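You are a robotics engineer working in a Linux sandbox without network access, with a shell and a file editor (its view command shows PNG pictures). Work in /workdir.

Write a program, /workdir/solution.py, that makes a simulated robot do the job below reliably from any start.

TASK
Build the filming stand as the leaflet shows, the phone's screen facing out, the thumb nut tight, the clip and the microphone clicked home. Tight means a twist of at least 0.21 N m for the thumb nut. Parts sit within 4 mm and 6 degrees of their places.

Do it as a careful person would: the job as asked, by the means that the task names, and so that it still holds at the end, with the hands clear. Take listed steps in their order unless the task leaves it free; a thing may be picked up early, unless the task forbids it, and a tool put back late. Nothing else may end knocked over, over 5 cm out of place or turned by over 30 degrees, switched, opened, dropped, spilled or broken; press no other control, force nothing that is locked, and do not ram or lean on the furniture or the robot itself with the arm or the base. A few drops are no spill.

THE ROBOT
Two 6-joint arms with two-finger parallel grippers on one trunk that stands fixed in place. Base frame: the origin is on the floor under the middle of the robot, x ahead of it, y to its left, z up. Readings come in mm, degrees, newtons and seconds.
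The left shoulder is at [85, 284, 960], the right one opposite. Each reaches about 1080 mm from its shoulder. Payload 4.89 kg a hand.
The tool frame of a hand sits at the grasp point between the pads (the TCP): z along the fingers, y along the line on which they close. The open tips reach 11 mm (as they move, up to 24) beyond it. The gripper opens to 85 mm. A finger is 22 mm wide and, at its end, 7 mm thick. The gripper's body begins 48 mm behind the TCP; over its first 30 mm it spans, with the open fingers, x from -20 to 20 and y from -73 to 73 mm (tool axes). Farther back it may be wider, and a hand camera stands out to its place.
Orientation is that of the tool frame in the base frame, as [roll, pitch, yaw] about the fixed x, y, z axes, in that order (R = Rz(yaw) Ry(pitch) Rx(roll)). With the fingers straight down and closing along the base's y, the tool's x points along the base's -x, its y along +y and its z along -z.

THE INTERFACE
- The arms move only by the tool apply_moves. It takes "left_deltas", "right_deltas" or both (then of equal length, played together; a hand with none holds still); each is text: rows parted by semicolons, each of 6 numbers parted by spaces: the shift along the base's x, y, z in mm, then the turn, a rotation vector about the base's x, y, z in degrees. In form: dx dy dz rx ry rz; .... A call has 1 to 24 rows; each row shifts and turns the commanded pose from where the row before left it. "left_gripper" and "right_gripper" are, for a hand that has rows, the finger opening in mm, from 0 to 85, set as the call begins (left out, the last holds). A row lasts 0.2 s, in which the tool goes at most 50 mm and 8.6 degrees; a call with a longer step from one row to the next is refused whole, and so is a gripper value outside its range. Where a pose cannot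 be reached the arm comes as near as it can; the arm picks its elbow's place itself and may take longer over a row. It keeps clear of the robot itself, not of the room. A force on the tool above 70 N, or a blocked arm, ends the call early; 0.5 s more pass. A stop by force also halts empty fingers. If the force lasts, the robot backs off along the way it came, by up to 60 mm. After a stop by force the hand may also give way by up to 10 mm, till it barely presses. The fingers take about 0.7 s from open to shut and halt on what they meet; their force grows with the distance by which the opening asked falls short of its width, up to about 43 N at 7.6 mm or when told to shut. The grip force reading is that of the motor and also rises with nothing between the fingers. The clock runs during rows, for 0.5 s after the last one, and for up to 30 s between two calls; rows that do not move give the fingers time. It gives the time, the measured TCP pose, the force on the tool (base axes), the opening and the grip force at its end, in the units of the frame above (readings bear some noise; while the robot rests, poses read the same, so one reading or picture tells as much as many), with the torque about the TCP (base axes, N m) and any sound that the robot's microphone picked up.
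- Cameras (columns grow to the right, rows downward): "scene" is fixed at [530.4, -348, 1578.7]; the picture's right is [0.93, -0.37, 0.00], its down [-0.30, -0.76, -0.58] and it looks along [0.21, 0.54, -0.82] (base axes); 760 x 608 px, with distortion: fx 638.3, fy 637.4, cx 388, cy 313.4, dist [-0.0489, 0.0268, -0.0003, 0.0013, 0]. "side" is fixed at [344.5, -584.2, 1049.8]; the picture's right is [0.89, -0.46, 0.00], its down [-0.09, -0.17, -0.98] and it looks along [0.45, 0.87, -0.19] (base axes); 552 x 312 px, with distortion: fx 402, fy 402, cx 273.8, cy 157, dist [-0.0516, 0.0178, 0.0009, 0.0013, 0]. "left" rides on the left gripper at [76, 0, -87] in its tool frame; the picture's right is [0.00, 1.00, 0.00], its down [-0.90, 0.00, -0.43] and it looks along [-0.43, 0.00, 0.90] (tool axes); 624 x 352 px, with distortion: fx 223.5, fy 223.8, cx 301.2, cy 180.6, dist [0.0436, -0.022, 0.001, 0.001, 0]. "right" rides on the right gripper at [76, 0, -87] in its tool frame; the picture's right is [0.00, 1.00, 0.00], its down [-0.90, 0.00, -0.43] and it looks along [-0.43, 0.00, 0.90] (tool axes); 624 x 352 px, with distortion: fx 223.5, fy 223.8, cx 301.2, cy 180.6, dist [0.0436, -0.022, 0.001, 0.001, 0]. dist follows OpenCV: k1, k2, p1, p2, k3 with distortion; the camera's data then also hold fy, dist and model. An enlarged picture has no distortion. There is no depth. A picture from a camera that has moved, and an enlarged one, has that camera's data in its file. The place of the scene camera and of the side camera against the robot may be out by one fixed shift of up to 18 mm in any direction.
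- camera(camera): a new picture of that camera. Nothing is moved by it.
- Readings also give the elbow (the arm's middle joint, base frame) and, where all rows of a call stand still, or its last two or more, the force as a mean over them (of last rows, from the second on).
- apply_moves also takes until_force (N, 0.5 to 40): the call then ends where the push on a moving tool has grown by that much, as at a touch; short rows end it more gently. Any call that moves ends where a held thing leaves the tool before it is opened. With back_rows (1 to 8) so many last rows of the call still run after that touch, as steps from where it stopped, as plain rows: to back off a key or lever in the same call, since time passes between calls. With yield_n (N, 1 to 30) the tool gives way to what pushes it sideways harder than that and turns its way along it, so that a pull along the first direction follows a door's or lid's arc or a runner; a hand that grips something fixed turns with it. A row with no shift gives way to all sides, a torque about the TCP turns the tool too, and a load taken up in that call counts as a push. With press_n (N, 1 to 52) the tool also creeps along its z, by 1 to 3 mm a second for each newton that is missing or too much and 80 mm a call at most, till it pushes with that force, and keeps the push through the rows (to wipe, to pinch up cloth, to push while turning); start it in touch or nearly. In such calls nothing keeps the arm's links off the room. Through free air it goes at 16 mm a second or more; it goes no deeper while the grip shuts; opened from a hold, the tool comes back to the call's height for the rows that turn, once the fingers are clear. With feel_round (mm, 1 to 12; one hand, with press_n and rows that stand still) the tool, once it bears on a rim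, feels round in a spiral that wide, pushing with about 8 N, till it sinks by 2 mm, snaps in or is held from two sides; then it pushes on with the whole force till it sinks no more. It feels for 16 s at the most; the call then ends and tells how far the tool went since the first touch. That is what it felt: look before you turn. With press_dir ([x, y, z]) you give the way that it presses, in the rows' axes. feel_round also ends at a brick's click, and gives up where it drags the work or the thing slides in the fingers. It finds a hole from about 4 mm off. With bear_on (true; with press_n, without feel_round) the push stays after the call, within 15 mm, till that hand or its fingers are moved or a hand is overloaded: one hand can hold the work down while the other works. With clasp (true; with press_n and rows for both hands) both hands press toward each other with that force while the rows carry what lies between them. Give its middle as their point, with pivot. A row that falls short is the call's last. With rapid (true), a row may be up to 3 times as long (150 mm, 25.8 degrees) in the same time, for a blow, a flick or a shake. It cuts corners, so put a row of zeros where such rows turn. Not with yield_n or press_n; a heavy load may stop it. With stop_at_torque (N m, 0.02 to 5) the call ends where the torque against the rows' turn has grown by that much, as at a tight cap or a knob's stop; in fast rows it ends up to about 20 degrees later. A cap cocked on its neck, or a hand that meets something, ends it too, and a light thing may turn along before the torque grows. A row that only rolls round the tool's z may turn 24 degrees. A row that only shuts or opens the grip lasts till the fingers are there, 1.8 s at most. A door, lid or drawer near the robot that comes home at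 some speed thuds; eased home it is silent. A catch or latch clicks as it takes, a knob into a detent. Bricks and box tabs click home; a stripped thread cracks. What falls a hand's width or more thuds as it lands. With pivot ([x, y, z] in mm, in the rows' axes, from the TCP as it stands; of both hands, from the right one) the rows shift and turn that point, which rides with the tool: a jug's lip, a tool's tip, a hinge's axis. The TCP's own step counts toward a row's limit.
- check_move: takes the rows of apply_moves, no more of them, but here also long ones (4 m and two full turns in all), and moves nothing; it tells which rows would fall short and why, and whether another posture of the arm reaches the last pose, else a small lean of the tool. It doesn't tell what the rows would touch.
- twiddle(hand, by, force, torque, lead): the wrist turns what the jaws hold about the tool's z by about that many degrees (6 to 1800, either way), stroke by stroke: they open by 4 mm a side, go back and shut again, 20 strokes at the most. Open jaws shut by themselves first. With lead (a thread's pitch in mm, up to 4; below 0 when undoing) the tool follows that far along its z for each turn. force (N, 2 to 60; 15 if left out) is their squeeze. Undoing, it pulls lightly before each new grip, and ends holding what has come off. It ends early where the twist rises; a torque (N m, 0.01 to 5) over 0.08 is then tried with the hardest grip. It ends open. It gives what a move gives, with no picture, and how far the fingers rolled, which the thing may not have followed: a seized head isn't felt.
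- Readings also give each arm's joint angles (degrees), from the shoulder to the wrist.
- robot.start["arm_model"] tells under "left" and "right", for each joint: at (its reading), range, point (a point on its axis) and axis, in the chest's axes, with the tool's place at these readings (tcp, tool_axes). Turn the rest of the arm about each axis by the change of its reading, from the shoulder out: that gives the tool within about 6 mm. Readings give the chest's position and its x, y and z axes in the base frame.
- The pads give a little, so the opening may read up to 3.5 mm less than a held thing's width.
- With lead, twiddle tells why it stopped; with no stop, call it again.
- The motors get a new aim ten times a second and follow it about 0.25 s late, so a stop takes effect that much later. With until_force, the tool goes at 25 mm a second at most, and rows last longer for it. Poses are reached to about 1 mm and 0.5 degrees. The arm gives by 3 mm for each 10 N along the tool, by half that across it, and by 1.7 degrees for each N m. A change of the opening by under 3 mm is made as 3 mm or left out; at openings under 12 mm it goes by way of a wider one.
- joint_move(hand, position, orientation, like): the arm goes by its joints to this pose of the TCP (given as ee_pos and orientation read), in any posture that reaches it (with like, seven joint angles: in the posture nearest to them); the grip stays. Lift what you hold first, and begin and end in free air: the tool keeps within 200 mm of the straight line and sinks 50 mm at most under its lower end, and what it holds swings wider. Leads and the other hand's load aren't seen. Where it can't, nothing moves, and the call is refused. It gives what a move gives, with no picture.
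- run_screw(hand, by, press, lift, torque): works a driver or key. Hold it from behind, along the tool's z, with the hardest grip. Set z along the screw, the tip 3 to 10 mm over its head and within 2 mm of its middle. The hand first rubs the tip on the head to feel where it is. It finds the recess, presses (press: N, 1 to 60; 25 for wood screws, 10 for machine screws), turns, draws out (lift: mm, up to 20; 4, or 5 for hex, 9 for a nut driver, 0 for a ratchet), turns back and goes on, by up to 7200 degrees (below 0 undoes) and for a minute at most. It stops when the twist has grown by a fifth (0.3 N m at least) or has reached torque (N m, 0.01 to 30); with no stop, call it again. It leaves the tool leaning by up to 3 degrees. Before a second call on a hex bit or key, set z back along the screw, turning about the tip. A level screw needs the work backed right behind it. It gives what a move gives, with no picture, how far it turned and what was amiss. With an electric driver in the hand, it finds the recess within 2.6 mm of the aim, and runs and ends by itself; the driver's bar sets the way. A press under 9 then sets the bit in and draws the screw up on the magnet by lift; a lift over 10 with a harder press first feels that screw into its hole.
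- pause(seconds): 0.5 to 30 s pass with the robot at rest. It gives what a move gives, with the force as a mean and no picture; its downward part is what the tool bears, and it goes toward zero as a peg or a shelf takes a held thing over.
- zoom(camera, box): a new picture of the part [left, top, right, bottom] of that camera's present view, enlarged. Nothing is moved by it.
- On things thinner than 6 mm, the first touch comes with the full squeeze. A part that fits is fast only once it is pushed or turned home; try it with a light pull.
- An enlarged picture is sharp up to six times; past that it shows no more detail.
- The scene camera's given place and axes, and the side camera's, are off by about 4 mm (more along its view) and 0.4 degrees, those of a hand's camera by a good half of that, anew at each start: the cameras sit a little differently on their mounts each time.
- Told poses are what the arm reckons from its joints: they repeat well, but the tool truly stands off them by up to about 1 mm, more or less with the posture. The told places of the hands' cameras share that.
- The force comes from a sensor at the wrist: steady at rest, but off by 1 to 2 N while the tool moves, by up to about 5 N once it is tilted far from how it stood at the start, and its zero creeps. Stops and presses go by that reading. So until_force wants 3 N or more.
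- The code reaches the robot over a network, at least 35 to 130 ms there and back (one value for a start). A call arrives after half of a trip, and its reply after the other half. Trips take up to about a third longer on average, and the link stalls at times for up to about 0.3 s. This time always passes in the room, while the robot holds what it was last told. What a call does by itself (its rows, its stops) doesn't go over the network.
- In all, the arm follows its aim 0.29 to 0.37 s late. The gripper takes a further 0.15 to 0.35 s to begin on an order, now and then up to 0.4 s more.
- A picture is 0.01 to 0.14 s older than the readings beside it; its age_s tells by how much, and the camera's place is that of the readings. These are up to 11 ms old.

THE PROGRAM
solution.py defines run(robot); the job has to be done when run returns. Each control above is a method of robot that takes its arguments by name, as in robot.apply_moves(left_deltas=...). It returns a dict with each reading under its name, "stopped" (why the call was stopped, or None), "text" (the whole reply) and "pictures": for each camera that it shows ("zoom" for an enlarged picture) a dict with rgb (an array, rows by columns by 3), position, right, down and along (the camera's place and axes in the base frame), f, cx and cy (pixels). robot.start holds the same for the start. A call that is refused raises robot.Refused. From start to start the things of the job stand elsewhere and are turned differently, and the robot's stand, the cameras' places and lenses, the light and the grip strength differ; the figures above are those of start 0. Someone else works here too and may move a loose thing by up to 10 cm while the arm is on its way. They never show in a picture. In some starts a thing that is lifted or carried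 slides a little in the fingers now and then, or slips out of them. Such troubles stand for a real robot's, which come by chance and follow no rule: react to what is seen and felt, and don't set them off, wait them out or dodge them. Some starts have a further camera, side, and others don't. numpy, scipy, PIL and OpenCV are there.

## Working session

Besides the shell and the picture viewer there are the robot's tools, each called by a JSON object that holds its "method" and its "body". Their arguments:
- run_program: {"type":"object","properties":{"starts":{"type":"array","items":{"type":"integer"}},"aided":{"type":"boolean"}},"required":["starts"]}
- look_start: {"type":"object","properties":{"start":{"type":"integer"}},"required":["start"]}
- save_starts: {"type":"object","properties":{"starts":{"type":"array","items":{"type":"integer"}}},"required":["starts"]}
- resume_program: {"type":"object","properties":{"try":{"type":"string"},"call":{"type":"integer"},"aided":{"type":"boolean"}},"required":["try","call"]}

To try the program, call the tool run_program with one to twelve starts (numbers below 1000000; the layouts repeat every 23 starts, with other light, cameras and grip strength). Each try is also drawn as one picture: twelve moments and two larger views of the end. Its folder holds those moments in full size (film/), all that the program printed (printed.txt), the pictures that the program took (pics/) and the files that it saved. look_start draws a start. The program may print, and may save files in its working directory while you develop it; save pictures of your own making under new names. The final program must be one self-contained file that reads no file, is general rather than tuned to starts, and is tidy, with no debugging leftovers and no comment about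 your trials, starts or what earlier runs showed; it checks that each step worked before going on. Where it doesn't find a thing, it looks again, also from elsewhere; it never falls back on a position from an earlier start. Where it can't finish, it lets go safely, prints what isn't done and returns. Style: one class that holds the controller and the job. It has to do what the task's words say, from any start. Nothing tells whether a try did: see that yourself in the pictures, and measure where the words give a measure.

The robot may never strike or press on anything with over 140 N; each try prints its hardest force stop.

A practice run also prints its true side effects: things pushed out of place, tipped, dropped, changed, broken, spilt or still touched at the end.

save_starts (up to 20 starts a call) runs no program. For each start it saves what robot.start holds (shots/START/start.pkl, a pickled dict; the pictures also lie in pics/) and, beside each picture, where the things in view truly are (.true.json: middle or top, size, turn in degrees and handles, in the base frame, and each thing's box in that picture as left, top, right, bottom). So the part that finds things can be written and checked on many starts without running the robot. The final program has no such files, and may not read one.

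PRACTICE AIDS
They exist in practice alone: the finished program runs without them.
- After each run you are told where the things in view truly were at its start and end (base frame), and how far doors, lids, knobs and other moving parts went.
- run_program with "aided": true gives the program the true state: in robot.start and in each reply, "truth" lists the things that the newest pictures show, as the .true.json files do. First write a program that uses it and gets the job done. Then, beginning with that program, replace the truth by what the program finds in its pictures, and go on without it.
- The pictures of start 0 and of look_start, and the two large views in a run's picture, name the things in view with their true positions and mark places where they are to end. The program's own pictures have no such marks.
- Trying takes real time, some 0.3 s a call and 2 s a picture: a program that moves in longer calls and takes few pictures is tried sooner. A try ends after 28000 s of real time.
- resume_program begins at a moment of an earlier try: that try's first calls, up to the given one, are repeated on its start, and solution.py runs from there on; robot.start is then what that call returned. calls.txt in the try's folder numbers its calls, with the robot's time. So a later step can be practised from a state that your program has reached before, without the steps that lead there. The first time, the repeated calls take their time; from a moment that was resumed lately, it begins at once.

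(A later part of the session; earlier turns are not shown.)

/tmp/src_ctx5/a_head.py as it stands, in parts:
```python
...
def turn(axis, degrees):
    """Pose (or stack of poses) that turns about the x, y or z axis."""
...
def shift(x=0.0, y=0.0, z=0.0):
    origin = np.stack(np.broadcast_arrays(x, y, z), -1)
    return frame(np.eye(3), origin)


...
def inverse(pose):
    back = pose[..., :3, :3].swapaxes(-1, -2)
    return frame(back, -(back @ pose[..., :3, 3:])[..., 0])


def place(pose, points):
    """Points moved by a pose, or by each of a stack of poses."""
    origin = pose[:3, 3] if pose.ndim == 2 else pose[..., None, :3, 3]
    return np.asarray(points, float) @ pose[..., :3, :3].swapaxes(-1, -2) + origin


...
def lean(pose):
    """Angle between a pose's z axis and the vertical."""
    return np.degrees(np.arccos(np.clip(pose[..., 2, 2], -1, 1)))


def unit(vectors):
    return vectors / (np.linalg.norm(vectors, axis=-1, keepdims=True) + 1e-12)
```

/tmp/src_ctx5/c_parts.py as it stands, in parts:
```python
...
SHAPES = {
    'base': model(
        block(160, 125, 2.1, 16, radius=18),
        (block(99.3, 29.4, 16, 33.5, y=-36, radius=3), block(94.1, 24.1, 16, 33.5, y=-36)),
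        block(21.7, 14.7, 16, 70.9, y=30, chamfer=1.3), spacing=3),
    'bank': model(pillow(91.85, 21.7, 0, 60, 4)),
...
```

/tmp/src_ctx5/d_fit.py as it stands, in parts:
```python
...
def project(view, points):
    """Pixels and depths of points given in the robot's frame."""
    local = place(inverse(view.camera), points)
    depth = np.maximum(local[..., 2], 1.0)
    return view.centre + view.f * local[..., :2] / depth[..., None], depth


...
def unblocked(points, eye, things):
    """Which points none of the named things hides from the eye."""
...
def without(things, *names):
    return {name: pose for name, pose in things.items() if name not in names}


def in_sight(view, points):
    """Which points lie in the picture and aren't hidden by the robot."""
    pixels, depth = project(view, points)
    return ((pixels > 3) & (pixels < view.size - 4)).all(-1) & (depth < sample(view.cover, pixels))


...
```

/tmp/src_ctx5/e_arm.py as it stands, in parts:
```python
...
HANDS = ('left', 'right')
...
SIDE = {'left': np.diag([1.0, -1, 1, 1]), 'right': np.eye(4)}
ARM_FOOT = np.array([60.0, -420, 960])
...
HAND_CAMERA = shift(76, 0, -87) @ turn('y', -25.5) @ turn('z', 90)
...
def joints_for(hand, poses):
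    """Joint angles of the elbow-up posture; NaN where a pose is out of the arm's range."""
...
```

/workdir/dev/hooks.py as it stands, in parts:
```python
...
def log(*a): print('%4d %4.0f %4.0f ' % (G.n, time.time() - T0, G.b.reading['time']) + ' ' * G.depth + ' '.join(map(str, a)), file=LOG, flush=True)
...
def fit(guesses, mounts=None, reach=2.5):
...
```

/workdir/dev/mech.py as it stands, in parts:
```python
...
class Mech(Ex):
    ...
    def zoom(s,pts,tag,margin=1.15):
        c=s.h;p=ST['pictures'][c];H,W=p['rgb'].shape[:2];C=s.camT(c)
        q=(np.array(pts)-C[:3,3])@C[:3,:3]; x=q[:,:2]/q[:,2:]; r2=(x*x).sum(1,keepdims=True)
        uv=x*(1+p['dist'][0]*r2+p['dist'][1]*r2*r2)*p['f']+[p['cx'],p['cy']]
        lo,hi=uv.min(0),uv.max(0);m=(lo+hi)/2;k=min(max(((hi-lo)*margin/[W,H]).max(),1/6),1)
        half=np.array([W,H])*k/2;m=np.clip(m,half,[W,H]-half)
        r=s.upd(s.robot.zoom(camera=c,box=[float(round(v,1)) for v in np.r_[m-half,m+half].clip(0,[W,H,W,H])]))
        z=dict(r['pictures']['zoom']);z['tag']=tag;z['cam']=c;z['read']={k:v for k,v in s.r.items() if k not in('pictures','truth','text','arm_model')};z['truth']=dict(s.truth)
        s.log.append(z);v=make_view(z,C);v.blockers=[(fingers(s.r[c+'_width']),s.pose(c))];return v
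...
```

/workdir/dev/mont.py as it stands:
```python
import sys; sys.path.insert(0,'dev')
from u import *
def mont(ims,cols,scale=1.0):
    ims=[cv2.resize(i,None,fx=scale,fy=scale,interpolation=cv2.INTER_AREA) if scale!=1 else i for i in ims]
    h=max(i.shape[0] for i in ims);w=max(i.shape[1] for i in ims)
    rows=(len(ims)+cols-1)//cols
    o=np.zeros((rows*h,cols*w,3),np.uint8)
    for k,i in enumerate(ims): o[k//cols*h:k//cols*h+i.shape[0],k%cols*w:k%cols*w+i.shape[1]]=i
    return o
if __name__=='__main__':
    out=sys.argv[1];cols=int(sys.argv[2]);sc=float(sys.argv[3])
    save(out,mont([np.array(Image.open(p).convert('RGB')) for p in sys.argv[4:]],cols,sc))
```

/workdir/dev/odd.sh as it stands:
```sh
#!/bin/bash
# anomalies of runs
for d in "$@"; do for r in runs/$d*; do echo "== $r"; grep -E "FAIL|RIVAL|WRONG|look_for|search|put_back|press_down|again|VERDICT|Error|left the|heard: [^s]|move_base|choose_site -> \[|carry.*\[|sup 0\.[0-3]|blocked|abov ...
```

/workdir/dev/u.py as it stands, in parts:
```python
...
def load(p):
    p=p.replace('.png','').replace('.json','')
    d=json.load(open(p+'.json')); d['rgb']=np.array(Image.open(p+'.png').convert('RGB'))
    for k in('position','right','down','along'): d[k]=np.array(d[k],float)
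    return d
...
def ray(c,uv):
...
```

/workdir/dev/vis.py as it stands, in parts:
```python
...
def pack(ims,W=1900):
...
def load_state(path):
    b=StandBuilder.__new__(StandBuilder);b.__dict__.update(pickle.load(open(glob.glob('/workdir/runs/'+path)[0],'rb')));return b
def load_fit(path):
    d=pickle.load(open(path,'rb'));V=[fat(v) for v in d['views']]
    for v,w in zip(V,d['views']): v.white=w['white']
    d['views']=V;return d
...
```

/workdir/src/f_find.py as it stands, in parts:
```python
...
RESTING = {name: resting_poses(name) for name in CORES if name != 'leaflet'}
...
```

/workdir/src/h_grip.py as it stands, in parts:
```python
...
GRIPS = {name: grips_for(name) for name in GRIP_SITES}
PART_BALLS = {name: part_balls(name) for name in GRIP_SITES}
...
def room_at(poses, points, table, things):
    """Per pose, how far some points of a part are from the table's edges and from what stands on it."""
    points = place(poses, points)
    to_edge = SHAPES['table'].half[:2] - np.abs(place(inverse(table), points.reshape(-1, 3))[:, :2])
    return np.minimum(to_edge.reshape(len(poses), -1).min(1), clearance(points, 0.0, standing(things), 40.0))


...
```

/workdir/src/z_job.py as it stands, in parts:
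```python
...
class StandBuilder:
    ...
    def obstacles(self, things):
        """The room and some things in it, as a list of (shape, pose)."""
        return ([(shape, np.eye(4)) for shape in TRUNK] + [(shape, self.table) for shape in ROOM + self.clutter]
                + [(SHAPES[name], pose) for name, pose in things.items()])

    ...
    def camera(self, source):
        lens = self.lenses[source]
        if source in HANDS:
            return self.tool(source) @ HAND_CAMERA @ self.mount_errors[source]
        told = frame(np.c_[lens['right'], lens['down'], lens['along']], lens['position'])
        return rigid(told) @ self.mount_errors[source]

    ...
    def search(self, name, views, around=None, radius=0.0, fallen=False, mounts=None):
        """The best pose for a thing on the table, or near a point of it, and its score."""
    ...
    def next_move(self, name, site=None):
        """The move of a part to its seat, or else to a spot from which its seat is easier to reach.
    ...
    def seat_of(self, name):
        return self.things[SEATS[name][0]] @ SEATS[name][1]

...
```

{"method": "run_program", "body": {"starts": [4,5,6,8,9,10], "aided": true}}

```text
start 4: the program ran to its end; ended at 795 s after 440 calls; force stops 0; side effects: none; picture: runs/021_start4/film.png
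truly, at the start (base frame, mm): filming stand base middle [804.0, 112.0, 775.0], turned 9.0 degrees; power bank middle [730.0, -171.0, 770.0], turned 70.0 degrees; stand pole middle [887.0, 448.0, 812.0], turned -130.0 degrees; cross bar middle [778.0, 273.0, 757.0], turned -6.0 degrees; phone cradle middle [905.0, -201.0, 794.0], turned 180.0 degrees; phone middle [812.0, -67.0, 781.0], turned -80.0 degrees; video light middle [777.0, 491.0, 777.0], turned 1.0 degrees; light battery middle [817.0, 410.0, 768.0], turned 90.0 degrees; warm filter middle [850.0, -60.0, 777.0], turned -80.0 degrees; foam windscreen middle [950.0, 306.0, 763.0], turned 1.0 degrees; thumb nut middle [960.0, -23.0, 748.0], turned 100.0 degrees; phone clip middle [681.0, 40.0, 748.0], turned 90.0 degrees; microphone middle [650.0, 404.0, 752.0], turned -1.0 degrees; door lever middle [289.0, 672.0, 1021.0], turned to -0.0 degrees (shut 0.0, open 40.0); cheese waffle middle [714.0, -311.0, 789.0]; slotted wooden rest middle [832.0, -64.0, 751.0], turned -80.0 degrees
truly, at the end (base frame, mm): filming stand base middle [804.0, 112.0, 775.0], turned 9.0 degrees; power bank middle [810.0, 77.0, 786.0], turned -171.0 degrees; stand pole middle [800.0, 141.0, 828.0], turned -171.0 degrees; cross bar middle [804.0, 117.0, 893.0], turned 9.0 degrees; phone cradle middle [808.0, 93.0, 942.0], turned 8.0 degrees; phone middle [808.0, 92.0, 947.0], turned 8.0 degrees; video light middle [912.0, 160.0, 925.0], turned 9.0 degrees; light battery middle [988.0, 403.0, 750.0], turned 8.0 degrees; warm filter middle [850.0, -60.0, 777.0], turned -80.0 degrees; foam windscreen middle [950.0, 306.0, 763.0], turned 1.0 degrees; thumb nut middle [800.0, 141.0, 897.0], turned -14.0 degrees; phone clip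 middle [807.0, 97.0, 991.0], turned 9.0 degrees; microphone middle [650.0, 404.0, 752.0], turned -1.0 degrees; door lever middle [289.0, 672.0, 1021.0], turned to -0.0 degrees (shut 0.0, open 40.0); cheese waffle middle [714.0, -377.0, 789.0]; cheese waffle middle [714.0, -311.0, 789.0]
truly, parts that move: door lever turns from 0 (shut) to 40 (open) degrees: -0 at the start, -0 to -0 on the way, -0 at the end
Stopped: the battery is out of reach. Not mounted: battery, filter, mic, foam
mounted 8 calls 440 real 1270 cpu 165

start 5: the program ran to its end; ended at 948 s after 563 calls; force stops 0; side effects: none; picture: runs/021_start5/film.png
truly, at the start (base frame, mm): filming stand base middle [848.0, 72.0, 775.0], turned -87.0 degrees; power bank middle [715.0, 121.0, 770.0], turned -171.0 degrees; stand pole middle [860.0, 372.0, 812.0], turned -1.0 degrees; cross bar middle [842.0, 241.0, 757.0], turned 1.0 degrees; phone cradle middle [1022.0, -146.0, 794.0], turned 19.0 degrees; phone middle [684.0, -117.0, 781.0], turned -82.0 degrees; video light middle [696.0, 471.0, 777.0], turned -27.0 degrees; light battery middle [783.0, -70.0, 768.0], turned 42.0 degrees; warm filter middle [722.0, -111.0, 777.0], turned -82.0 degrees; foam windscreen middle [859.0, 454.0, 763.0], turned 67.0 degrees; thumb nut middle [964.0, 55.0, 748.0], turned 92.0 degrees; phone clip middle [686.0, 376.0, 748.0], turned -143.0 degrees; microphone middle [768.0, 362.0, 752.0], turned -164.0 degrees; door lever middle [289.0, 672.0, 1021.0], turned to -0.0 degrees (shut 0.0, open 40.0); slotted wooden rest middle [704.0, -114.0, 751.0], turned -82.0 degrees; cheese waffle middle [714.0, -311.0, 789.0]
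truly, at the end (base frame, mm): filming stand base middle [838.0, 82.0, 775.0], turned -87.0 degrees; power bank middle [803.0, 81.0, 786.0], turned 92.0 degrees; stand pole middle [868.0, 83.0, 828.0], turned -88.0 degrees; cross bar middle [843.0, 83.0, 893.0], turned -88.0 degrees; phone cradle middle [820.0, 81.0, 942.0], turned -88.0 degrees; phone middle [820.0, 81.0, 947.0], turned -88.0 degrees; video light middle [874.0, -31.0, 925.0], turned -87.0 degrees; light battery middle [887.0, -31.0, 938.0], turned 93.0 degrees; warm filter middle [852.0, -33.0, 940.0], turned 93.0 degrees; foam windscreen middle [864.0, 196.0, 966.0], turned -41.0 degrees; thumb nut middle [868.0, 83.0, 897.0], turned 158.0 degrees; phone clip middle [823.0, 81.0, 991.0], turned -88.0 degrees; microphone middle [864.0, 197.0, 931.0], turned 126.0 degrees; cheese waffle middle [714.0, -377.0, 789.0]; cheese waffle middle [714.0, -311.0, 789.0]; sausage patty middle [730.0, -507.0, 759.0], turned -90.0 degrees
truly, parts that move: door lever turns from 0 (shut) to 40 (open) degrees: -0 at the start, -0 to -0 on the way, -0 at the end
mounted 12 calls 563 real 1528 cpu 169

start 6: the program ran to its end; ended at 1024 s after 539 calls; force stops 0; side effects: none; picture: runs/021_start6/film.png
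truly, at the start (base frame, mm): filming stand base middle [815.0, 53.0, 775.0], turned 96.0 degrees; power bank middle [659.0, -224.0, 770.0], turned -122.0 degrees; stand pole middle [940.0, 356.0, 812.0], turned 3.0 degrees; cross bar middle [858.0, 225.0, 757.0], turned 0.0 degrees; phone cradle middle [1007.0, -111.0, 794.0], turned 82.0 degrees; phone middle [749.0, -136.0, 781.0], turned -92.0 degrees; video light middle [741.0, 433.0, 777.0], turned 131.0 degrees; light battery middle [709.0, 520.0, 768.0], turned 139.0 degrees; warm filter middle [787.0, -138.0, 777.0], turned -92.0 degrees; foam windscreen middle [673.0, 12.0, 763.0], turned -67.0 degrees; thumb nut middle [876.0, 321.0, 748.0], turned -134.0 degrees; phone clip middle [936.0, -23.0, 748.0], turned 40.0 degrees; microphone middle [917.0, 485.0, 752.0], turned -177.0 degrees; door lever middle [289.0, 672.0, 1021.0], turned to -0.0 degrees (shut 0.0, open 40.0); slotted wooden rest middle [769.0, -137.0, 751.0], turned -92.0 degrees; cheese waffle middle [714.0, -311.0, 789.0]
truly, at the end (base frame, mm): filming stand base middle [815.0, 53.0, 775.0], turned 96.0 degrees; power bank middle [851.0, 57.0, 786.0], turned 96.0 degrees; stand pole middle [786.0, 50.0, 828.0], turned 96.0 degrees; cross bar middle [810.0, 53.0, 893.0], turned 95.0 degrees; phone cradle middle [834.0, 56.0, 942.0], turned 95.0 degrees; phone middle [834.0, 56.0, 947.0], turned 95.0 degrees; video light middle [773.0, 164.0, 924.0], turned 96.0 degrees; light battery middle [760.0, 164.0, 937.0], turned 95.0 degrees; warm filter middle [793.0, 167.0, 940.0], turned 96.0 degrees; foam windscreen middle [797.0, -63.0, 967.0], turned -71.0 degrees; thumb nut middle [786.0, 51.0, 897.0], turned -116.0 degrees;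 phone clip middle [830.0, 56.0, 991.0], turned 96.0 degrees; microphone middle [797.0, -62.0, 931.0], turned 139.0 degrees; door lever middle [289.0, 672.0, 1021.0], turned to -0.0 degrees (shut 0.0, open 40.0)
truly, parts that move: door lever turns from 0 (shut) to 40 (open) degrees: -0 at the start, -0 to -0 on the way, -0 at the end
mounted 12 calls 539 real 1912 cpu 578

start 8: the program ran to its end; ended at 1130 s after 643 calls; force stops 0; side effects: none; picture: runs/021_start8/film.png
truly, at the start (base frame, mm): filming stand base middle [902.0, 109.0, 775.0], turned -91.0 degrees; power bank middle [883.0, -51.0, 770.0], turned -53.0 degrees; stand pole middle [1035.0, 119.0, 812.0], turned -158.0 degrees; cross bar middle [889.0, 260.0, 757.0], turned 0.0 degrees; phone cradle middle [1001.0, -167.0, 794.0], turned 166.0 degrees; phone middle [749.0, -142.0, 781.0], turned -77.0 degrees; video light middle [779.0, 363.0, 777.0], turned 139.0 degrees; light battery middle [1074.0, 487.0, 768.0], turned -167.0 degrees; warm filter middle [786.0, -133.0, 777.0], turned -77.0 degrees; foam windscreen middle [913.0, 484.0, 763.0], turned -54.0 degrees; thumb nut middle [762.0, 19.0, 748.0], turned 2.0 degrees; phone clip middle [697.0, 342.0, 748.0], turned -96.0 degrees; microphone middle [714.0, 481.0, 752.0], turned 155.0 degrees; door lever middle [339.0, 672.0, 1021.0], turned to -0.0 degrees (shut 0.0, open 40.0); slotted wooden rest middle [768.0, -138.0, 751.0], turned -77.0 degrees; cheese waffle middle [764.0, -311.0, 789.0]
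truly, at the end (base frame, mm): filming stand base middle [842.0, 119.0, 775.0], turned -103.0 degrees; power bank middle [807.0, 127.0, 786.0], turned -104.0 degrees; stand pole middle [871.0, 112.0, 828.0], turned 77.0 degrees; cross bar middle [847.0, 117.0, 893.0], turned -103.0 degrees; phone cradle middle [824.0, 122.0, 942.0], turned -103.0 degrees; phone middle [824.0, 122.0, 947.0], turned -103.0 degrees; video light middle [847.0, 0.0, 924.0], turned -103.0 degrees; light battery middle [860.0, -3.0, 937.0], turned 76.0 degrees; warm filter middle [826.0, 4.0, 940.0], turned 77.0 degrees; foam windscreen middle [897.0, 222.0, 966.0], turned -88.0 degrees; thumb nut middle [871.0, 111.0, 897.0], turned -81.0 degrees; phone clip middle [828.0, 121.0, 992.0], turned -103.0 degrees; microphone middle [897.0, 222.0, 931.0], turned 152.0 degrees; cheese waffle middle [764.0, -377.0, 789.0]; door lever middle [339.0, 672.0, 1021.0], turned to -0.0 degrees (shut 0.0, open 40.0); cheese waffle middle [764.0, -311.0, 789.0]
truly, parts that move: door lever turns from 0 (shut) to 40 (open) degrees: -0 at the start, -0 to -0 on the way, -0 at the end
mounted 12 calls 643 real 1744 cpu 288

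start 9: the program ran to its end; ended at 984 s after 575 calls; force stops 0; side effects: none; picture: runs/021_start9/film.png
truly, at the start (base frame, mm): filming stand base middle [646.0, -382.0, 775.0], turned -138.0 degrees; power bank middle [443.0, -499.0, 770.0], turned 123.0 degrees; stand pole middle [1032.0, -226.0, 812.0], turned 25.0 degrees; cross bar middle [860.0, -339.0, 757.0], turned 141.0 degrees; phone cradle middle [678.0, -659.0, 794.0], turned 64.0 degrees; phone middle [486.0, -592.0, 781.0], turned -128.0 degrees; video light middle [946.0, -63.0, 777.0], turned 168.0 degrees; light battery middle [698.0, -506.0, 768.0], turned -173.0 degrees; warm filter middle [516.0, -616.0, 777.0], turned -128.0 degrees; foam windscreen middle [911.0, -198.0, 763.0], turned -60.0 degrees; thumb nut middle [833.0, -481.0, 748.0], turned -131.0 degrees; phone clip middle [543.0, -344.0, 748.0], turned 75.0 degrees; microphone middle [749.0, -422.0, 752.0], turned -156.0 degrees; slotted wooden rest middle [502.0, -604.0, 751.0], turned -128.0 degrees; cheese waffle middle [356.0, -654.0, 789.0]; door lever middle [750.0, 342.0, 1021.0], turned to -0.0 degrees (shut 0.0, open 40.0)
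truly, at the end (base frame, mm): filming stand base middle [646.0, -382.0, 775.0], turned -138.0 degrees; power bank middle [622.0, -355.0, 786.0], turned 42.0 degrees; stand pole middle [666.0, -405.0, 828.0], turned 41.0 degrees; cross bar middle [650.0, -386.0, 893.0], turned -139.0 degrees; phone cradle middle [635.0, -368.0, 942.0], turned -139.0 degrees; phone middle [634.0, -368.0, 947.0], turned -139.0 degrees; video light middle [581.0, -480.0, 925.0], turned -139.0 degrees; light battery middle [590.0, -490.0, 938.0], turned 41.0 degrees; warm filter middle [568.0, -465.0, 941.0], turned 41.0 degrees; foam windscreen middle [751.0, -330.0, 966.0], turned -3.0 degrees; thumb nut middle [666.0, -405.0, 896.0], turned 175.0 degrees; phone clip middle [637.0, -371.0, 991.0], turned -138.0 degrees; microphone middle [752.0, -330.0, 930.0], turned -57.0 degrees; door middle [546.0, 546.0, 999.0], turned to 0.0 degrees (shut 0.0, open 100.0)
truly, parts that move: door lever turns from 0 (shut) to 40 (open) degrees: -0 at the start, -0 to -0 on the way, -0 at the end; door turns from 0 (shut) to 100 (open) degrees: 0 at the start, 0 to 0 on the way, 0 at the end
mounted 12 calls 575 real 1598 cpu 256

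start 10: the program ran to its end; ended at 859 s after 496 calls; force stops 0; side effects: none; picture: runs/021_start10/film.png
truly, at the start (base frame, mm): filming stand base middle [515.0, -587.0, 775.0], turned 131.0 degrees; power bank middle [514.0, -849.0, 770.0], turned 31.0 degrees; stand pole middle [901.0, -409.0, 812.0], turned 81.0 degrees; cross bar middle [648.0, -427.0, 757.0], turned -15.0 degrees; phone cradle middle [465.0, -804.0, 794.0], turned -143.0 degrees; phone middle [369.0, -746.0, 781.0], turned -131.0 degrees; video light middle [926.0, -263.0, 777.0], turned 141.0 degrees; light battery middle [815.0, -552.0, 768.0], turned -152.0 degrees; warm filter middle [398.0, -771.0, 777.0], turned -131.0 degrees; foam windscreen middle [854.0, -349.0, 763.0], turned -89.0 degrees; thumb nut middle [372.0, -651.0, 748.0], turned 82.0 degrees; phone clip middle [696.0, -715.0, 748.0], turned -9.0 degrees; microphone middle [792.0, -160.0, 752.0], turned 66.0 degrees; cheese waffle middle [168.0, -842.0, 789.0]; cheese waffle middle [214.0, -796.0, 789.0]; poached egg middle [154.0, -1013.0, 759.0], turned -135.0 degrees
truly, at the end (base frame, mm): filming stand base middle [515.0, -587.0, 775.0], turned 131.0 degrees; power bank middle [543.0, -564.0, 786.0], turned -49.0 degrees; stand pole middle [492.0, -606.0, 828.0], turned -49.0 degrees; cross bar middle [511.0, -589.0, 893.0], turned 130.0 degrees; phone cradle middle [529.0, -574.0, 942.0], turned 130.0 degrees; phone middle [529.0, -573.0, 947.0], turned 130.0 degrees; video light middle [417.0, -520.0, 924.0], turned 131.0 degrees; light battery middle [407.0, -529.0, 937.0], turned -49.0 degrees; warm filter middle [433.0, -506.0, 940.0], turned -49.0 degrees; foam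 windscreen middle [567.0, -692.0, 967.0], turned -81.0 degrees; thumb nut middle [492.0, -605.0, 897.0], turned -133.0 degrees; phone clip middle [526.0, -576.0, 991.0], turned 131.0 degrees; microphone middle [566.0, -692.0, 931.0], turned -174.0 degrees; door middle [404.0, 404.0, 999.0], turned to 0.0 degrees (shut 0.0, open 100.0); door lever middle [609.0, 200.0, 1021.0], turned to -0.0 degrees (shut 0.0, open 40.0); slotted wooden rest middle [384.0, -759.0, 751.0], turned -131.0 degrees
truly, parts that move: door lever turns from 0 (shut) to 40 (open) degrees: -0 at the start, -0 to -0 on the way, -0 at the end; door turns from 0 (shut) to 100 (open) degrees: 0 at the start, 0 to 0 on the way, 0 at the end
mounted 12 calls 496 real 1410 cpu 184
```

```bash
cd /workdir; dev/odd.sh 021 | grep -v "grip stopped" | cut -c1-140
```

```text
== runs/021_start10
 101  474  154 carry <mic right #12 [ 795. -356.]>
 421 1266  761   fit43 mic lrs sup 0.68/505 [ 3.2  3.2  0.5  1.  -0.4  1.6] RIVAL err [-0.1  0.8  0.9] yaw -0.0 tilt 93.9/94
 496 1410  859 VERDICT bank 1 pole 1 bar 2 nut 2 cradle 1 phone 2 clip 2 light 1 battery 1 filter 2 mic 2 foam 2
== runs/021_start4
  33  289   21 WRONG filter err [ 0.5  8.9 -0. ] yaw -0.2 tilt 2.0/3
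  99  430  147 carry <nut right #29 [747.3 -91. ]>
 129  474  191 carry <cradle right #13 [ 680.4 -168.9]>
 156  525  230 carry <light left #58 [759.6 469.7]>
 274  952  567   fit24 cradle lrs sup 0.63/1069 [-0.4  0.3 14.7 -0.2  0.4  0.1] RIVAL err [0.5 1.6 1.5] yaw 0.2 tilt 0.3/0
 317 1037  627   fit31 phone lrsl sup 0.58/515 [-0.9 -0.4  0.6  0.2 -0.2 -0.1] RIVAL err [-0.2  1.6  1.6] yaw 0.6 tilt 0.4/0
 414 1219  755   >> follow heard: thud | stopped in row 9 (left hand): the held thing left the tool
 414 1219  758   FAIL travel left -> False 
 415 1224  762   FAIL travel left -> False 
 415 1224  762   FAIL reach left -> False 
 415 1224  762   FAIL come_over <battery left #26 seat> -> False 
 415 1224  762   FAIL put_on <battery left #26 seat> -> False 
 418 1228  767   FAIL give_up -> False 
 418 1228  767   look_for battery [ 858.9  367.5 1026.7]
 431 1245  771    search41 sightings battery 0.68 (array([984.1, 433.2, 750.6]), 'err [-0.3  2.6  0.4] yaw -0.6 tilt 90.5/90') [988.0, 403.0
 436 1258  782    search42 confirm battery 0.58 (array([991.7, 376.2, 751.3]), 'err [0.1 0.8 1. ] yaw -0.7 tilt 90.6/90') [988.0, 403.0, 750
 436 1258  782  FAIL carry -> False 
 440 1270  795 VERDICT bank 1 pole 1 bar 1 nut 1 cradle 2 phone 3 clip 2 light 1 battery 306 filter 266 mic 334 foam 379
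== runs/021_start5
  35  319   56  choose_site -> [2] 
  35  319   56 move_base [838.4  81.8 740.1] 
  35  319   56  carry <base left #12 [838.4  81.8]>
 123  473  181 carry <nut right #29 [723.4 171.4]>
 150  534  229 carry <cradle right #8 [ 860.6 -145.5]>
 311 1023  608   fit30 phone lrs sup 0.73/509 [-0.9  0.3  0.1 -0.1  0.2  0.1] RIVAL err [ 1.2 -0.4  1.6] yaw 0.5 tilt 0.2/0
 332 1063  638   fit33 clip lrs sup 0.67/327 [ 1.5  0.2 -0.5 -0.5  0.3 -0.4] RIVAL err [1.  1.5 0.8] yaw -0.1 tilt 0.1/1
 338 1075  644   fit34 cradle lrsl sup 0.63/396 [ 0.2  3.3 -0.3 -0.4  0.2  1.9] RIVAL err [1.9 0.9 1.9] yaw 0.5 tilt 0.6/0
 381 1164  702   fit37 light lrs sup 0.62/1466 [ 0.8  0.3  0.7 -0.4  2.8  0. ] RIVAL err [1.2 0.6 2.4] yaw 0.2 tilt 2.7/3
 458 1308  805   fit47 filter lr sup 0.77/108 [ 5.7  0.2 -0.1  0.3 -0.3 -0. ] RIVAL err [-0.1  4.5  4.8] yaw 0.3 tilt 0.4/1
 548 1498  925   fit55 foam lrs sup 0.39/183 [-0.9  0.4  1.8  0.   0.1  0. ] RIVAL err [ 2.6  1.7 -0.7] yaw -0.0 tilt 0.7/1
 563 1528  948 VERDICT bank 1 pole 1 bar 1 nut 1 cradle 0 phone 0 clip 1 light 1 battery 3 filter 3 mic 2 foam 3
== runs/021_start6
  62  373  104   fit3 bank lrs sup 0.84/345 [ 0.1  0.2 -0.8  0.2 -0.   0.1] RIVAL err [ 0.  -0.7 -0.1] yaw -0.4 tilt 0.5/0
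 112  462  180   fit9 bar lrs sup 0.13/1766 [-0.1 -0.3  0.   0.  -0.   0.2]  err [ 47.1 -28.4   0.1] yaw -0.4 tilt 0.1/0
 114  465  180   look_for bar [858.1 224.5 740.1]
 128  662  189    search10 sightings bar 0.66 (array([811.4, 252.2, 740.1]), 'err [ 0.4 -0.7  0.1] yaw -0.3 tilt 0.0/0') [811.0, 253.0, 757.
 133  697  224    search11 confirm bar 0.50 (array([811.6, 252.7, 739.9]), 'err [ 0.6 -0.2 -0.1] yaw -0.4 tilt 0.0/0') [811.0, 253.0, 757.0]
 142  884  238    search12 sightings bar 0.50 (array([1201.4,  174.7,  780. ]), 'err [405.  -78.   14.2] yaw -90.3 tilt 120.9/0') [811.0, 25
 146  908  272    search13 confirm bar 0.00  [811.0, 253.0, 757.0]
 155 1010  278    search14 sightings bar 0.61 (array([811.5, 252.3, 740. ]), 'err [ 0.5 -0.6  0. ] yaw -0.4 tilt 0.0/0') [811.0, 253.0, 757.
 160 1042  312    search15 confirm bar 0.51 (array([811.7, 252.6, 739.8]), 'err [ 0.7 -0.4 -0.2] yaw -0.3 tilt 0.0/0') [811.0, 253.0, 757.0]
 160 1042  312   FAIL locate left -> False 
 160 1042  312   FAIL pick_up <bar left #25 seat> -> False 
 160 1042  312  FAIL carry -> False 
 317 1542  704   fit33 clip lr sup 0.81/194 [ 0.8  0.1 -1.2 -0.2  0.3  0.1] RIVAL err [-0.4  1.9  1. ] yaw -0.5 tilt 0.4/1
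 527 1890 1002   >> follow stopped in row 17 (right hand): the held thing left the tool
 527 1890 1006   FAIL insert <foam right #24 seat> -> False 
 527 1890 1006   FAIL put_on <foam right #24 seat> -> False 
 530 1896 1008    fit55 foam lr sup 0.30/101 [-0.1 -0.  -0.3 -0.3 -6.1 -0. ]  err [ 2.1  0.  -4.8] yaw 0.0 tilt 5.9/0
 530 1896 1008    FAIL gauge [797.8 -63.3 941.3] -> False 
 539 1912 1024 VERDICT bank 0 pole 1 bar 1 nut 2 cradle 2 phone 2 clip 2 light 1 battery 3 filter 2 mic 2 foam 2
== runs/021_start8
  35  318   56  choose_site -> [2] 
  35  318   56 move_base [841.2 118.4 739.8] 
  35  318   56  carry <base left #11 [841.2 118.4]>
 129  493  211 carry <mic left #40 [693.4 144.9]>
 166  563  276   fit13 bar lrs sup 0.12/1517 [-0.3  0.8 -0.  -0.   0.  -0.6]  err [-59.6 -16.9   0.1] yaw -0.5 tilt 0.0/0
 168  569  276   look_for bar [888.4 261.  740.1]
 182  703  285    search14 sightings bar 0.63 (array([947.1, 278.4, 739.8]), 'err [-0.9  0.5 -0.2] yaw -0.5 tilt 0.0/0') [948.0, 278.0, 757.
 187  735  320    search15 confirm bar 0.63 (array([948.2, 278.8, 739.6]), 'err [ 0.2  0.9 -0.4] yaw -0.4 tilt 0.1/0') [948.0, 278.0, 757.0]
 187  735  320   FAIL locate left -> False 
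 187  735  320   FAIL pick_up <bar left #24 seat> -> False 
 187  735  320  FAIL carry -> False 
 333 1199  692   look_for mic [693.4 144.9 754.7]
 347 1223  704    search33 sightings mic 0.67 (array([689.4, 145.3, 753.1]), 'err [-0.5  0.7 -0.7] yaw -0.0 tilt 93.9/94') [700.0, 104.0, 75
 352 1237  718    search34 confirm mic 0.59 (array([688.6, 143.9, 754.3]), 'err [-1.2 -0.6  0.6] yaw 0.0 tilt 93.8/94') [700.0, 104.0, 751.0
 352 1237  718   FAIL locate left -> False 
 352 1237  718   FAIL pick_up <clip left #24 seat> -> False 
 352 1237  718  FAIL carry -> False 
 442 1404  842   FAIL pick_up <battery left #22 seat> -> False 
 442 1404  842  FAIL carry -> False 
 447 1410  846   fit44 battery lrs sup 0.89/285 [ 3.1  0.8  0.1 -0.   0.  -2.7] RIVAL err [-1.6  0.1 -0. ] yaw -0.6 tilt 0.0/0
 459 1424  862   FAIL pick_up <battery left #22 seat> -> False 
 459 1424  862  FAIL carry -> False 
 459 1425  862  carry <battery left #125 [745.1 221.9]>
 464 1432  869   fit45 battery lrs sup 0.78/300 [ 4.3  2.2  0.2 -0.1 -0.  -3.7] RIVAL err [-0.3  1.3  0.2] yaw -0.3 tilt 0.1/0
 507 1497  934   FAIL travel right -> False 
 542 1565  988   fit52 filter lrs sup 0.89/211 [-2.9  0.1 -1.4 -0.1 -0.2 -0.1] RIVAL err [-0.7 -0.4  1. ] yaw 0.5 tilt 0.3/0
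 643 1744 1130 VERDICT bank 0 pole 0 bar 1 nut 1 cradle 1 phone 1 clip 2 light 1 battery 1 filter 2 mic 2 foam 2
== runs/021_start9
 106  424  155 carry <mic right #13 [ 643.6 -896.6]>
 138  480  207   fit11 bar lrs sup 0.26/1464 [ -8.7 -11.9   0.   -0.    0.    0.3] RIVAL err [ 75.2 -54.6   0.2] yaw 0.0 tilt 0.1/0
 140  484  207   look_for bar [ 851.3 -350.6  740.2]
 154  600  215    search12 sightings bar 0.65 (array([ 776.6, -295.7,  740.3]), 'err [0.5 0.3 0.3] yaw 0.1 tilt 0.0/0') [776.0, -296.0, 757.
 159  642  250    search13 confirm bar 0.66 (array([ 776.4, -296.2,  740.2]), 'err [ 0.4 -0.3  0.2] yaw 0.2 tilt 0.1/0') [776.0, -296.0, 757
 159  642  250   FAIL locate right -> False 
 159  642  250   FAIL pick_up <bar right #24 seat> -> False 
 159  642  250  FAIL carry -> False 
 396 1272  732   >> follow stopped in row 4 (right hand): the held thing left the tool
 396 1272  733   FAIL travel right -> False 
 398 1282  744   FAIL travel right -> False 
 398 1282  744   FAIL reach right -> False 
 398 1282  744   FAIL come_over <battery right #24 seat> -> False 
 398 1282  744   FAIL put_on <battery right #24 seat> -> False 
 401 1286  749   FAIL give_up -> False 
 401 1286  749   look_for battery [ 698.5 -502.7  986.2]
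 415 1303  753    search39 sightings battery 0.83 (array([ 702.9, -450.4,  751.5]), 'err [ 0.2 -0.2  0.7] yaw 0.6 tilt 91.6/90') [720.0, -47
 420 1316  763    search40 confirm battery 0.66 (array([ 702.9, -451. ,  752.5]), 'err [ 0.4 -0.6  0.8] yaw 0.9 tilt 93.3/90') [720.0, -472.
 420 1316  763  FAIL carry -> False 
 496 1459  877   fit49 mic lr sup 0.70/218 [ 2.5  3.6  0.  -0.1  0.7  1.7] RIVAL err [0.5 0.4 0.5] yaw -0.0 tilt 93.9/94
 575 1598  984 VERDICT bank 0 pole 1 bar 0 nut 1 cradle 1 phone 1 clip 1 light 1 battery 2 filter 2 mic 2 foam 2
```

```bash
cd /workdir; sed -n '/bring battery/,/bring filter/p' runs/021_start8/log.txt | cut -c1-170 | head -40; sed -n '/bring battery/,/bring filter/p' runs/021_start9/log.txt | grep -E "carry|put_down|pick_up|offset" | cut -c1-150; sed -n 436,462p runs/021_start8/calls.txt | cut -c1-200
```

```text
 428 1381  817 bring battery
 428 1381  817  carry <battery left #22 seat>
 435 1394  832   fit43 battery lrs sup 0.89/285 [-1.8 -0.9  0.1 -0.   0.  -0.5]  err [-1.6 -0.6 -0.2] yaw -0.9 tilt 0.0/0
 437 1396  832   check battery old 0.85 new 0.85 merit 0.73 d 1
 442 1404  842   FAIL pick_up <battery left #22 seat> -> False 
 442 1404  842  FAIL carry -> False 
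 442 1404  842  carry <battery left #22 seat>
 447 1410  846   fit44 battery lrs sup 0.89/285 [ 3.1  0.8  0.1 -0.   0.  -2.7] RIVAL err [-1.6  0.1 -0. ] yaw -0.6 tilt 0.0/0
 449 1412  846   check battery old 0.84 new 0.85 merit 0.73 d 1
 459 1424  862   FAIL pick_up <battery left #22 seat> -> False 
 459 1424  862  FAIL carry -> False 
 459 1425  862  carry <battery left #125 [745.1 221.9]>
 464 1432  869   fit45 battery lrs sup 0.78/300 [ 4.3  2.2  0.2 -0.1 -0.  -3.7] RIVAL err [-0.3  1.3  0.2] yaw -0.3 tilt 0.1/0
 466 1433  869   check battery old 0.83 new 0.83 merit 0.75 d 1
 475 1444  883    pick_up <battery left #125 [745.1 221.9]> -> True F [-0.4  0.1  0.3] w 20.0/37
 475 1444  883   put_down <battery left #125 [745.1 221.9]> [745.1 221.9 740. ]
 480 1456  890    fit46 battery lrs sup 0.76/217 [ 0.3  0.2 -0.9  0.1  0.6  0.2]  err [-0.   0.9 -0.1] yaw -0.1 tilt 0.7/1
 488 1468  900    >> apply_moves follow stopped in row 8 (left hand): touch; the commanded pose now lies on the row's line, as far along as the tool got
 490 1471  906  carry <battery right #22 seat>
 496 1483  920   fit47 battery rs sup 0.71/203 [-0.  -1.2  0.1 -0.  -0.  -0.8]  err [ 0.1 -0.3 -0.1] yaw -0.7 tilt 0.0/0
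 498 1485  920   check battery old 0.77 new 0.76 merit 0.73 d 0
 507 1495  934    pick_up <battery right #22 seat> -> True F [-0.7  1.   1.6] w 38.0/36
 507 1497  934   FAIL travel right -> False 
 512 1511  944   fit48 battery lrs sup 0.89/211 [-0.2  0.  -1.3 -0.4  0.7 -0.5]  err [-0.6  0.   1.7] yaw -0.3 tilt 0.6/0
 512 1511  944   fit48 light lrs sup 0.55/1236 [-0.1  0.5  0.5  0.3 -0.  -0.1]  err [-1.1  0.7  1. ] yaw 0.3 tilt 0.5/0
 517 1518  949   fit49 battery lrs sup 0.84/152 [ 0.3  0.  -0.8 -0.1 -0.5 -0.2]  err [-1.2  0.8  1.4] yaw 0.4 tilt 1.0/1
 517 1518  949   fit49 light lrsr sup 0.58/1438 [-0.1 -0.1  0.4 -0.1  0.2  0.1]  err [-1.1  0.7  1.4] yaw 0.3 tilt 0.4/0
 520 1526  952   >> apply_moves follow stopped in row 14 (right hand): touch; the commanded pose now lies on the row's line, as far along as the tool got
 520 1526  956    lower -> 0.28 F [-0.8 -0.1  2. ] w 38.0/36
 525 1531  959   fit50 battery lrs sup 0.89/150 [-0.  -0.   0.5 -0.2  0.7 -0.4]  err [-1.6  0.   2.3] yaw -0.1 tilt 0.9/0
 525 1531  959   fit50 light lrs sup 0.55/1200 [ 0.6  0.3 -0.1  0.   0.  -0.3]  err [-1.   0.1  2.3] yaw -0.0 tilt 0.5/0
 525 1532  959    offset battery -> [-0.6 -0.3  0.6 -0.3  0.6 -0.1] 
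 525 1532  959 bring filter
 378 1246  708  carry <battery right #24 seat>
 395 1271  732    pick_up <battery right #24 seat> -> True F [-1.1 -0.1 -0.5] w 38.0/39
 420 1316  763  FAIL carry -> False 
 420 1316  763  carry <battery right #34 seat>
 437 1346  796    pick_up <battery right #34 seat> -> True F [-0.7  0.9 -0.5] w 38.0/38
 453 1378  817    offset battery -> [-0.5 -0.2  1.2  0.2 -0.   0.1] 
436 832.1 s zoom
437 832.2 s zoom
438 833.4 s apply_moves
439 836.1 s apply_moves
440 838.2 s apply_moves
441 840.5 s apply_moves
442 842.0 s apply_moves
443 845.3 s apply_moves
444 846.1 s apply_moves
445 846.2 s zoom
446 846.4 s zoom
447 846.5 s zoom
448 846.8 s zoom
449 846.9 s zoom
450 848.0 s apply_moves
451 850.9 s apply_moves
452 852.0 s apply_moves
453 853.1 s apply_moves
454 854.2 s apply_moves
455 855.2 s apply_moves
456 856.3 s apply_moves
457 858.4 s apply_moves
458 860.7 s apply_moves
459 862.4 s apply_moves
460 865.3 s apply_moves
461 868.8 s apply_moves
462 868.9 s zoom
```

```bash
cd /workdir/dev; export OMP_NUM_THREADS=1; cat > t20.py <<'EOF'
from vis import *
b=load_state('021_start8/state_battery_428.pkl')
for k in range(3):
    m=b.next_move('battery');P=b.things['battery']@m.take
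    print(m.hand,m.index,m.spot is None,m.opening,m.back,P[:3,3],180-lean(P),joints_for(m.hand,P),joints_for(m.hand,P@shift(z=-m.back)),np.linalg.norm(P[:3,3]-[85,284,960]))
    b.setbacks['battery'][HANDS.index(m.hand),m.index]+=2
d=load_fit('/workdir/runs/021_start8/fit043.pkl');v=d['views'][0];T=v.camera@inverse(HAND_CAMERA);print(T[:3,3],lean(T),joints_for('left',T))
d=load_fit('/workdir/runs/021_start8/fit044.pkl');v=d['views'][0];T=v.camera@inverse(HAND_CAMERA);print(T[:3,3],lean(T),joints_for('left',T))
S=pickle.load(open('/workdir/shots/0/start.pkl','rb'));print([ (j['at'],j['range']) for j in S['arm_model']['left']['joints']] if 'joints' in S['arm_model']['left'] else S['arm_model']['left'].keys())
EOF
python t20.py; ls ../runs/021_start8 | grep -v -E "^(fit|search|state)"; ls ../runs/021_start8/film; cat ../runs/021_start8/printed.txt | head
```

```text
left 22 True 75.0 47.354913094468124 [1068.36  485.68  796.03] 33.23136285838382 [ -7.68  81.53  19.32 130.66 105.42  86.74] [ -6.85  72.48  32.18 134.27 105.83  87.49] 1017.1323910809518
left 22 True 75.0 47.354913094468124 [1068.36  485.68  796.03] 33.23136285838382 [ -7.68  81.53  19.32 130.66 105.42  86.74] [ -6.85  72.48  32.18 134.27 105.83  87.49] 1017.1323910809518
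left 116 False 42.6 52.169009834888705 [1065.51  483.16  796.08] 31.481926598504003 [ -8.34  79.59  22.68 131.56 102.09   3.77] [ -7.61  70.29  35.26 134.71 102.44   4.42] 1013.8720766936023
[1043.96  463.52  839.8 ] 146.60577289420715 [ -6.46  71.27  34.14 135.14 105.96  87.54]
[1042.36  461.93  840.11] 146.87531241055567 [ -6.36  71.03  34.41 134.82 106.06  87.37]
dict_keys(['at', 'range', 'point', 'axis', 'slides', 'tcp', 'tool_axes'])
calls.txt
film
film.png
log.txt
pics
printed.txt
solution.py
survey.pkl
00_0s.png
01_75s.png
02_102s.png
03_135s.png
04_172s.png
05_221s.png
06_277s.png
07_374s.png
08_581s.png
09_755s.png
10_940s.png
11_1130s.png
mounted 12 calls 643 real 1744 cpu 288
```

```bash
cd /workdir/dev; export OMP_NUM_THREADS=1; cat > t21.py <<'EOF'
from vis import *
rng=np.random.default_rng(1);N=int(sys.argv[1])
for n in sys.argv[2:]:
    files=sorted(glob.glob(f'/workdir/runs/02[01]*/state_{n}_*.pkl'));t=time.time()
    for r,rest in enumerate(RESTING[n]):
        o=[]
        for k in range(N):
            b=load_state(files[rng.integers(len(files))][14:]);b.setbacks={name: np.zeros((2, len(g.pose))) for name, g in GRIPS.items()}
            a,e=b.things[n][:3,3],b.seat_of(n)[:3,3];room=b.obstacles(without(b.things,n))
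            while True:
                p=a+(e-a)*rng.random()+rng.normal(0,70,3);mid=place(rest,SHAPES[n].middle)*[1,1,0]
                P=shift(p[0],p[1],740)@turn('z',rng.uniform(0,360))@shift(*-mid)@rest
                gap=room_at(P[None],PART_BALLS[n][:,:3],b.table,room)[0]
                if gap>1: break
            b.things[n]=P;res='L'
            for j in range(6):
                m=b.next_move(n)
                if m is None: res='X(g%d r%d)'%(gap,min(np.linalg.norm(place(SIDE[h],ARM_FOOT)[:2]-p[:2]) for h in HANDS))+'*'*j;break
                if m.spot is None: res=str(j);break
                b.things[n]=m.spot
            o.append(res)
        print(n,r,'up',(rest[2,:3]).round(1),' '.join(o),'%.0fs'%(time.time()-t),flush=True)
EOF
(timeout 560 python t21.py 6 bank pole bar nut cradle phone > /tmp/a.txt 2>&1 &  timeout 560 python t21.py 6 clip light battery filter mic foam > /tmp/b.txt 2>&1; wait); cat /tmp/a.txt /tmp/b.txt
```

```text
bank 0 up [0. 0. 1.] 0 0 0 0 0 0 1s
bank 1 up [1. 0. 0.] 1 0 0 0 0 0 4s
bank 2 up [-0.  1.  0.] X(g21 r1114) 1 1 1 X(g4 r788) 1 15s
bank 3 up [-0.  0. -1.] 1 1 1 1 1 1 29s
pole 0 up [0. 0. 1.] 0 0 0 0 0 0 1s
pole 1 up [1. 0. 0.] 0 1 1 1 0 1 12s
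pole 2 up [-0.  1.  0.] 0 0 0 1 0 0 14s
bar 0 up [0. 0. 1.] 0 0 0 0 0 1 1s
bar 1 up [0.4 0.9 0. ] X(g40 r762) X(g31 r507) X(g40 r827) X(g10 r497) X(g17 r734) X(g12 r830) 16s
bar 2 up [-0.  1.  0.] X(g27 r799) X(g16 r806) X(g12 r980) X(g15 r585) 1 X(g32 r709) 34s
bar 3 up [-0. -1.  0.] 1 2 0 0 2 0 45s
bar 4 up [-0.4  0.9  0. ] X(g37 r711) X(g6 r744) X(g21 r889) X(g9 r765) X(g25 r929) X(g3 r979) 59s
bar 5 up [-0.  -0.9 -0.5] 1 X(g1 r928) 2 2 1 1 81s
bar 6 up [-0.  -0.2 -1. ] 3 1 1 1 1 1 104s
bar 7 up [-0.   0.1 -1. ] 2 1 2 1 3 1 134s
nut 0 up [0. 0. 1.] 0 0 0 1 0 X(g8 r854) 5s
nut 1 up [-0.9  0.   0.5] 1 X(g23 r961) 1 1 1 X(g16 r936) 24s
nut 2 up [-1.  0.  0.] 1 2 1 1 1 1 48s
nut 3 up [-0.  0. -1.] 2 2 2 X(g7 r636) 2 2 90s
cradle 0 up [0. 0. 1.] 0 0 0 0 0 0 0s
cradle 1 up [1. 0. 0.] 1 1 1 1 1 X(g1 r578) 19s
cradle 2 up [-0. -1.  0.] 2 0 2 0 0 X(g4 r946) 32s
cradle 3 up [-1.  0.  0.] X(g40 r995) 1 0 0 1 0 38s
cradle 4 up [-0.   1.  -0.2] 1 2 0 1 2 0 56s
cradle 5 up [ 0.7 -0.1 -0.8] X(g5 r783) X(g37 r1037) X(g38 r863) X(g32 r1008) X(g13 r914) 1 68s
cradle 6 up [-0.7 -0.1 -0.8] 1 X(g4 r901) 0 X(g40 r884) X(g37 r1062) 1 84s
phone 0 up [-0.  1.  0.] X(g7 r350) X(g9 r811) X(g4 r692) X(g13 r958) X(g2 r966) X(g9 r686) 0s
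phone 1 up [-0. -1.  0.] X(g6 r744) X(g35 r961) X(g20 r676) X(g38 r984) X(g3 r1021) X(g2 r697) 1s
clip 0 up [0. 0. 1.] 0 0 0 0 0 0 1s
clip 1 up [1. 0. 0.] 1 1 1 1 X(g21 r946) 0 13s
clip 2 up [-0.  1.  0.] 0 X(g37 r952) 0 X(g9 r1069) 0 1 18s
clip 3 up [-0. -1.  0.] 1 1 0 1 0 0 25s
clip 4 up [-1.  0.  0.] 0 X(g8 r766) 0 0 X(g9 r587) 1 32s
clip 5 up [-0.  0. -1.] X(g40 r991) 1 1 1 2 2 51s
light 0 up [0. 0. 1.] 1 1 1 0 0 0 2s
light 1 up [0.8 0.  0.6] 0 X(g3 r891) 0 0 0 0 6s
light 2 up [-0.8  0.   0.6] 1 0 1 0 1 1 19s
light 3 up [-0. -1.  0.] 2 1 1 X(g11 r940) 1 2 42s
light 4 up [1. 0. 0.] 0 X(g16 r908) 1 X(g19 r1005) X(g11 r854) 1 57s
light 5 up [-0.  1.  0.] 1 1 0 0 0 2 73s
light 6 up [-1.  0.  0.] 0 1 1 0 X(g17 r702) X(g24 r837) 86s
light 7 up [-0.  -0.7 -0.7] 3 2 1 2 2 1 126s
battery 0 up [0. 0. 1.] 1 0 0 0 1 0 2s
battery 1 up [1. 0. 0.] 1 2 X(g14 r923) 1 1 1 22s
battery 2 up [-0.  1.  0.] 0 1 1 0 0 1 30s
battery 3 up [-0.  0. -1.] 2 1 2 X(g25 r816) 1 2 49s
filter 0 up [-0.  1.  0.] X(g17 r438) X(g40 r837) X(g40 r898) X(g40 r878) X(g21 r800) X(g11 r789) 1s
mic 0 up [0. 0. 1.] 0 0 0 0 0 0 7s
mic 1 up [-1.   0.  -0.1] X(g13 r994) 1 1 1 0 0 19s
mic 2 up [-0.  0. -1.] 1 1 1 1 1 1 39s
foam 0 up [0. 0. 1.] 0 0 0 0 0 0 3s
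foam 1 up [-1.  0.  0.] 0 0 0 0 0 0 4s
foam 2 up [-0.4  0.  -0.9] 1 1 1 1 1 0 27s
foam 3 up [-0.  0. -1.] 1 1 1 1 1 1 50s
```

```bash
cd /workdir/dev; export OMP_NUM_THREADS=1; cat > t22.py <<'EOF'
from vis import *
import re
want={'bank':4,'battery':5,'filter':3,'phone':6};ims=[]
for n,c in want.items():
    got=[]
    for run in ['021_start9','021_start8','021_start5','021_start10']:
        for l in open(f'/workdir/runs/{run}/log.txt'):
            m=re.search(r'fit(\d+) '+n+' ',l)
            if m:
                d=load_fit(f'/workdir/runs/{run}/fit{int(m[1]):03d}.pkl');g=[g for g in d['guesses'] if g['name']==n][0]
                for v in d['views']:
                    P=place(g['pose'],SHAPES[n].corners);px=project(v,P)[0];a=px.min(0).astype(int)-8;e=px.max(0).astype(int)+8
                    vis=in_sight(v,P).mean()*unblocked(P,v.camera[:3,3],without(v.things,n)).mean();ray=unit(place(inverse(g['pose']),v.camera[:3,3]))
                    if vis>0.8 and (a>0).all() and abs(ray[1])>0.45: got.append((np.prod(e-a),ray[1]>0,(255*(v.rgb[a[1]:e[1],a[0]:e[0]]/255.)**0.65).astype(np.uint8)))
    got.sort(key=lambda g:-g[0])
    for side in (True,False):
        for g in [g for g in got if g[1]==side][:(c+1)//2]: ims.append(cv2.resize(g[2],None,fx=200/g[2].shape[0],fy=200/g[2].shape[0]))
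cv2.imwrite('o.png',pack(ims,1500)[...,::-1])
EOF
python t22.py
```

```text
(no output)
```

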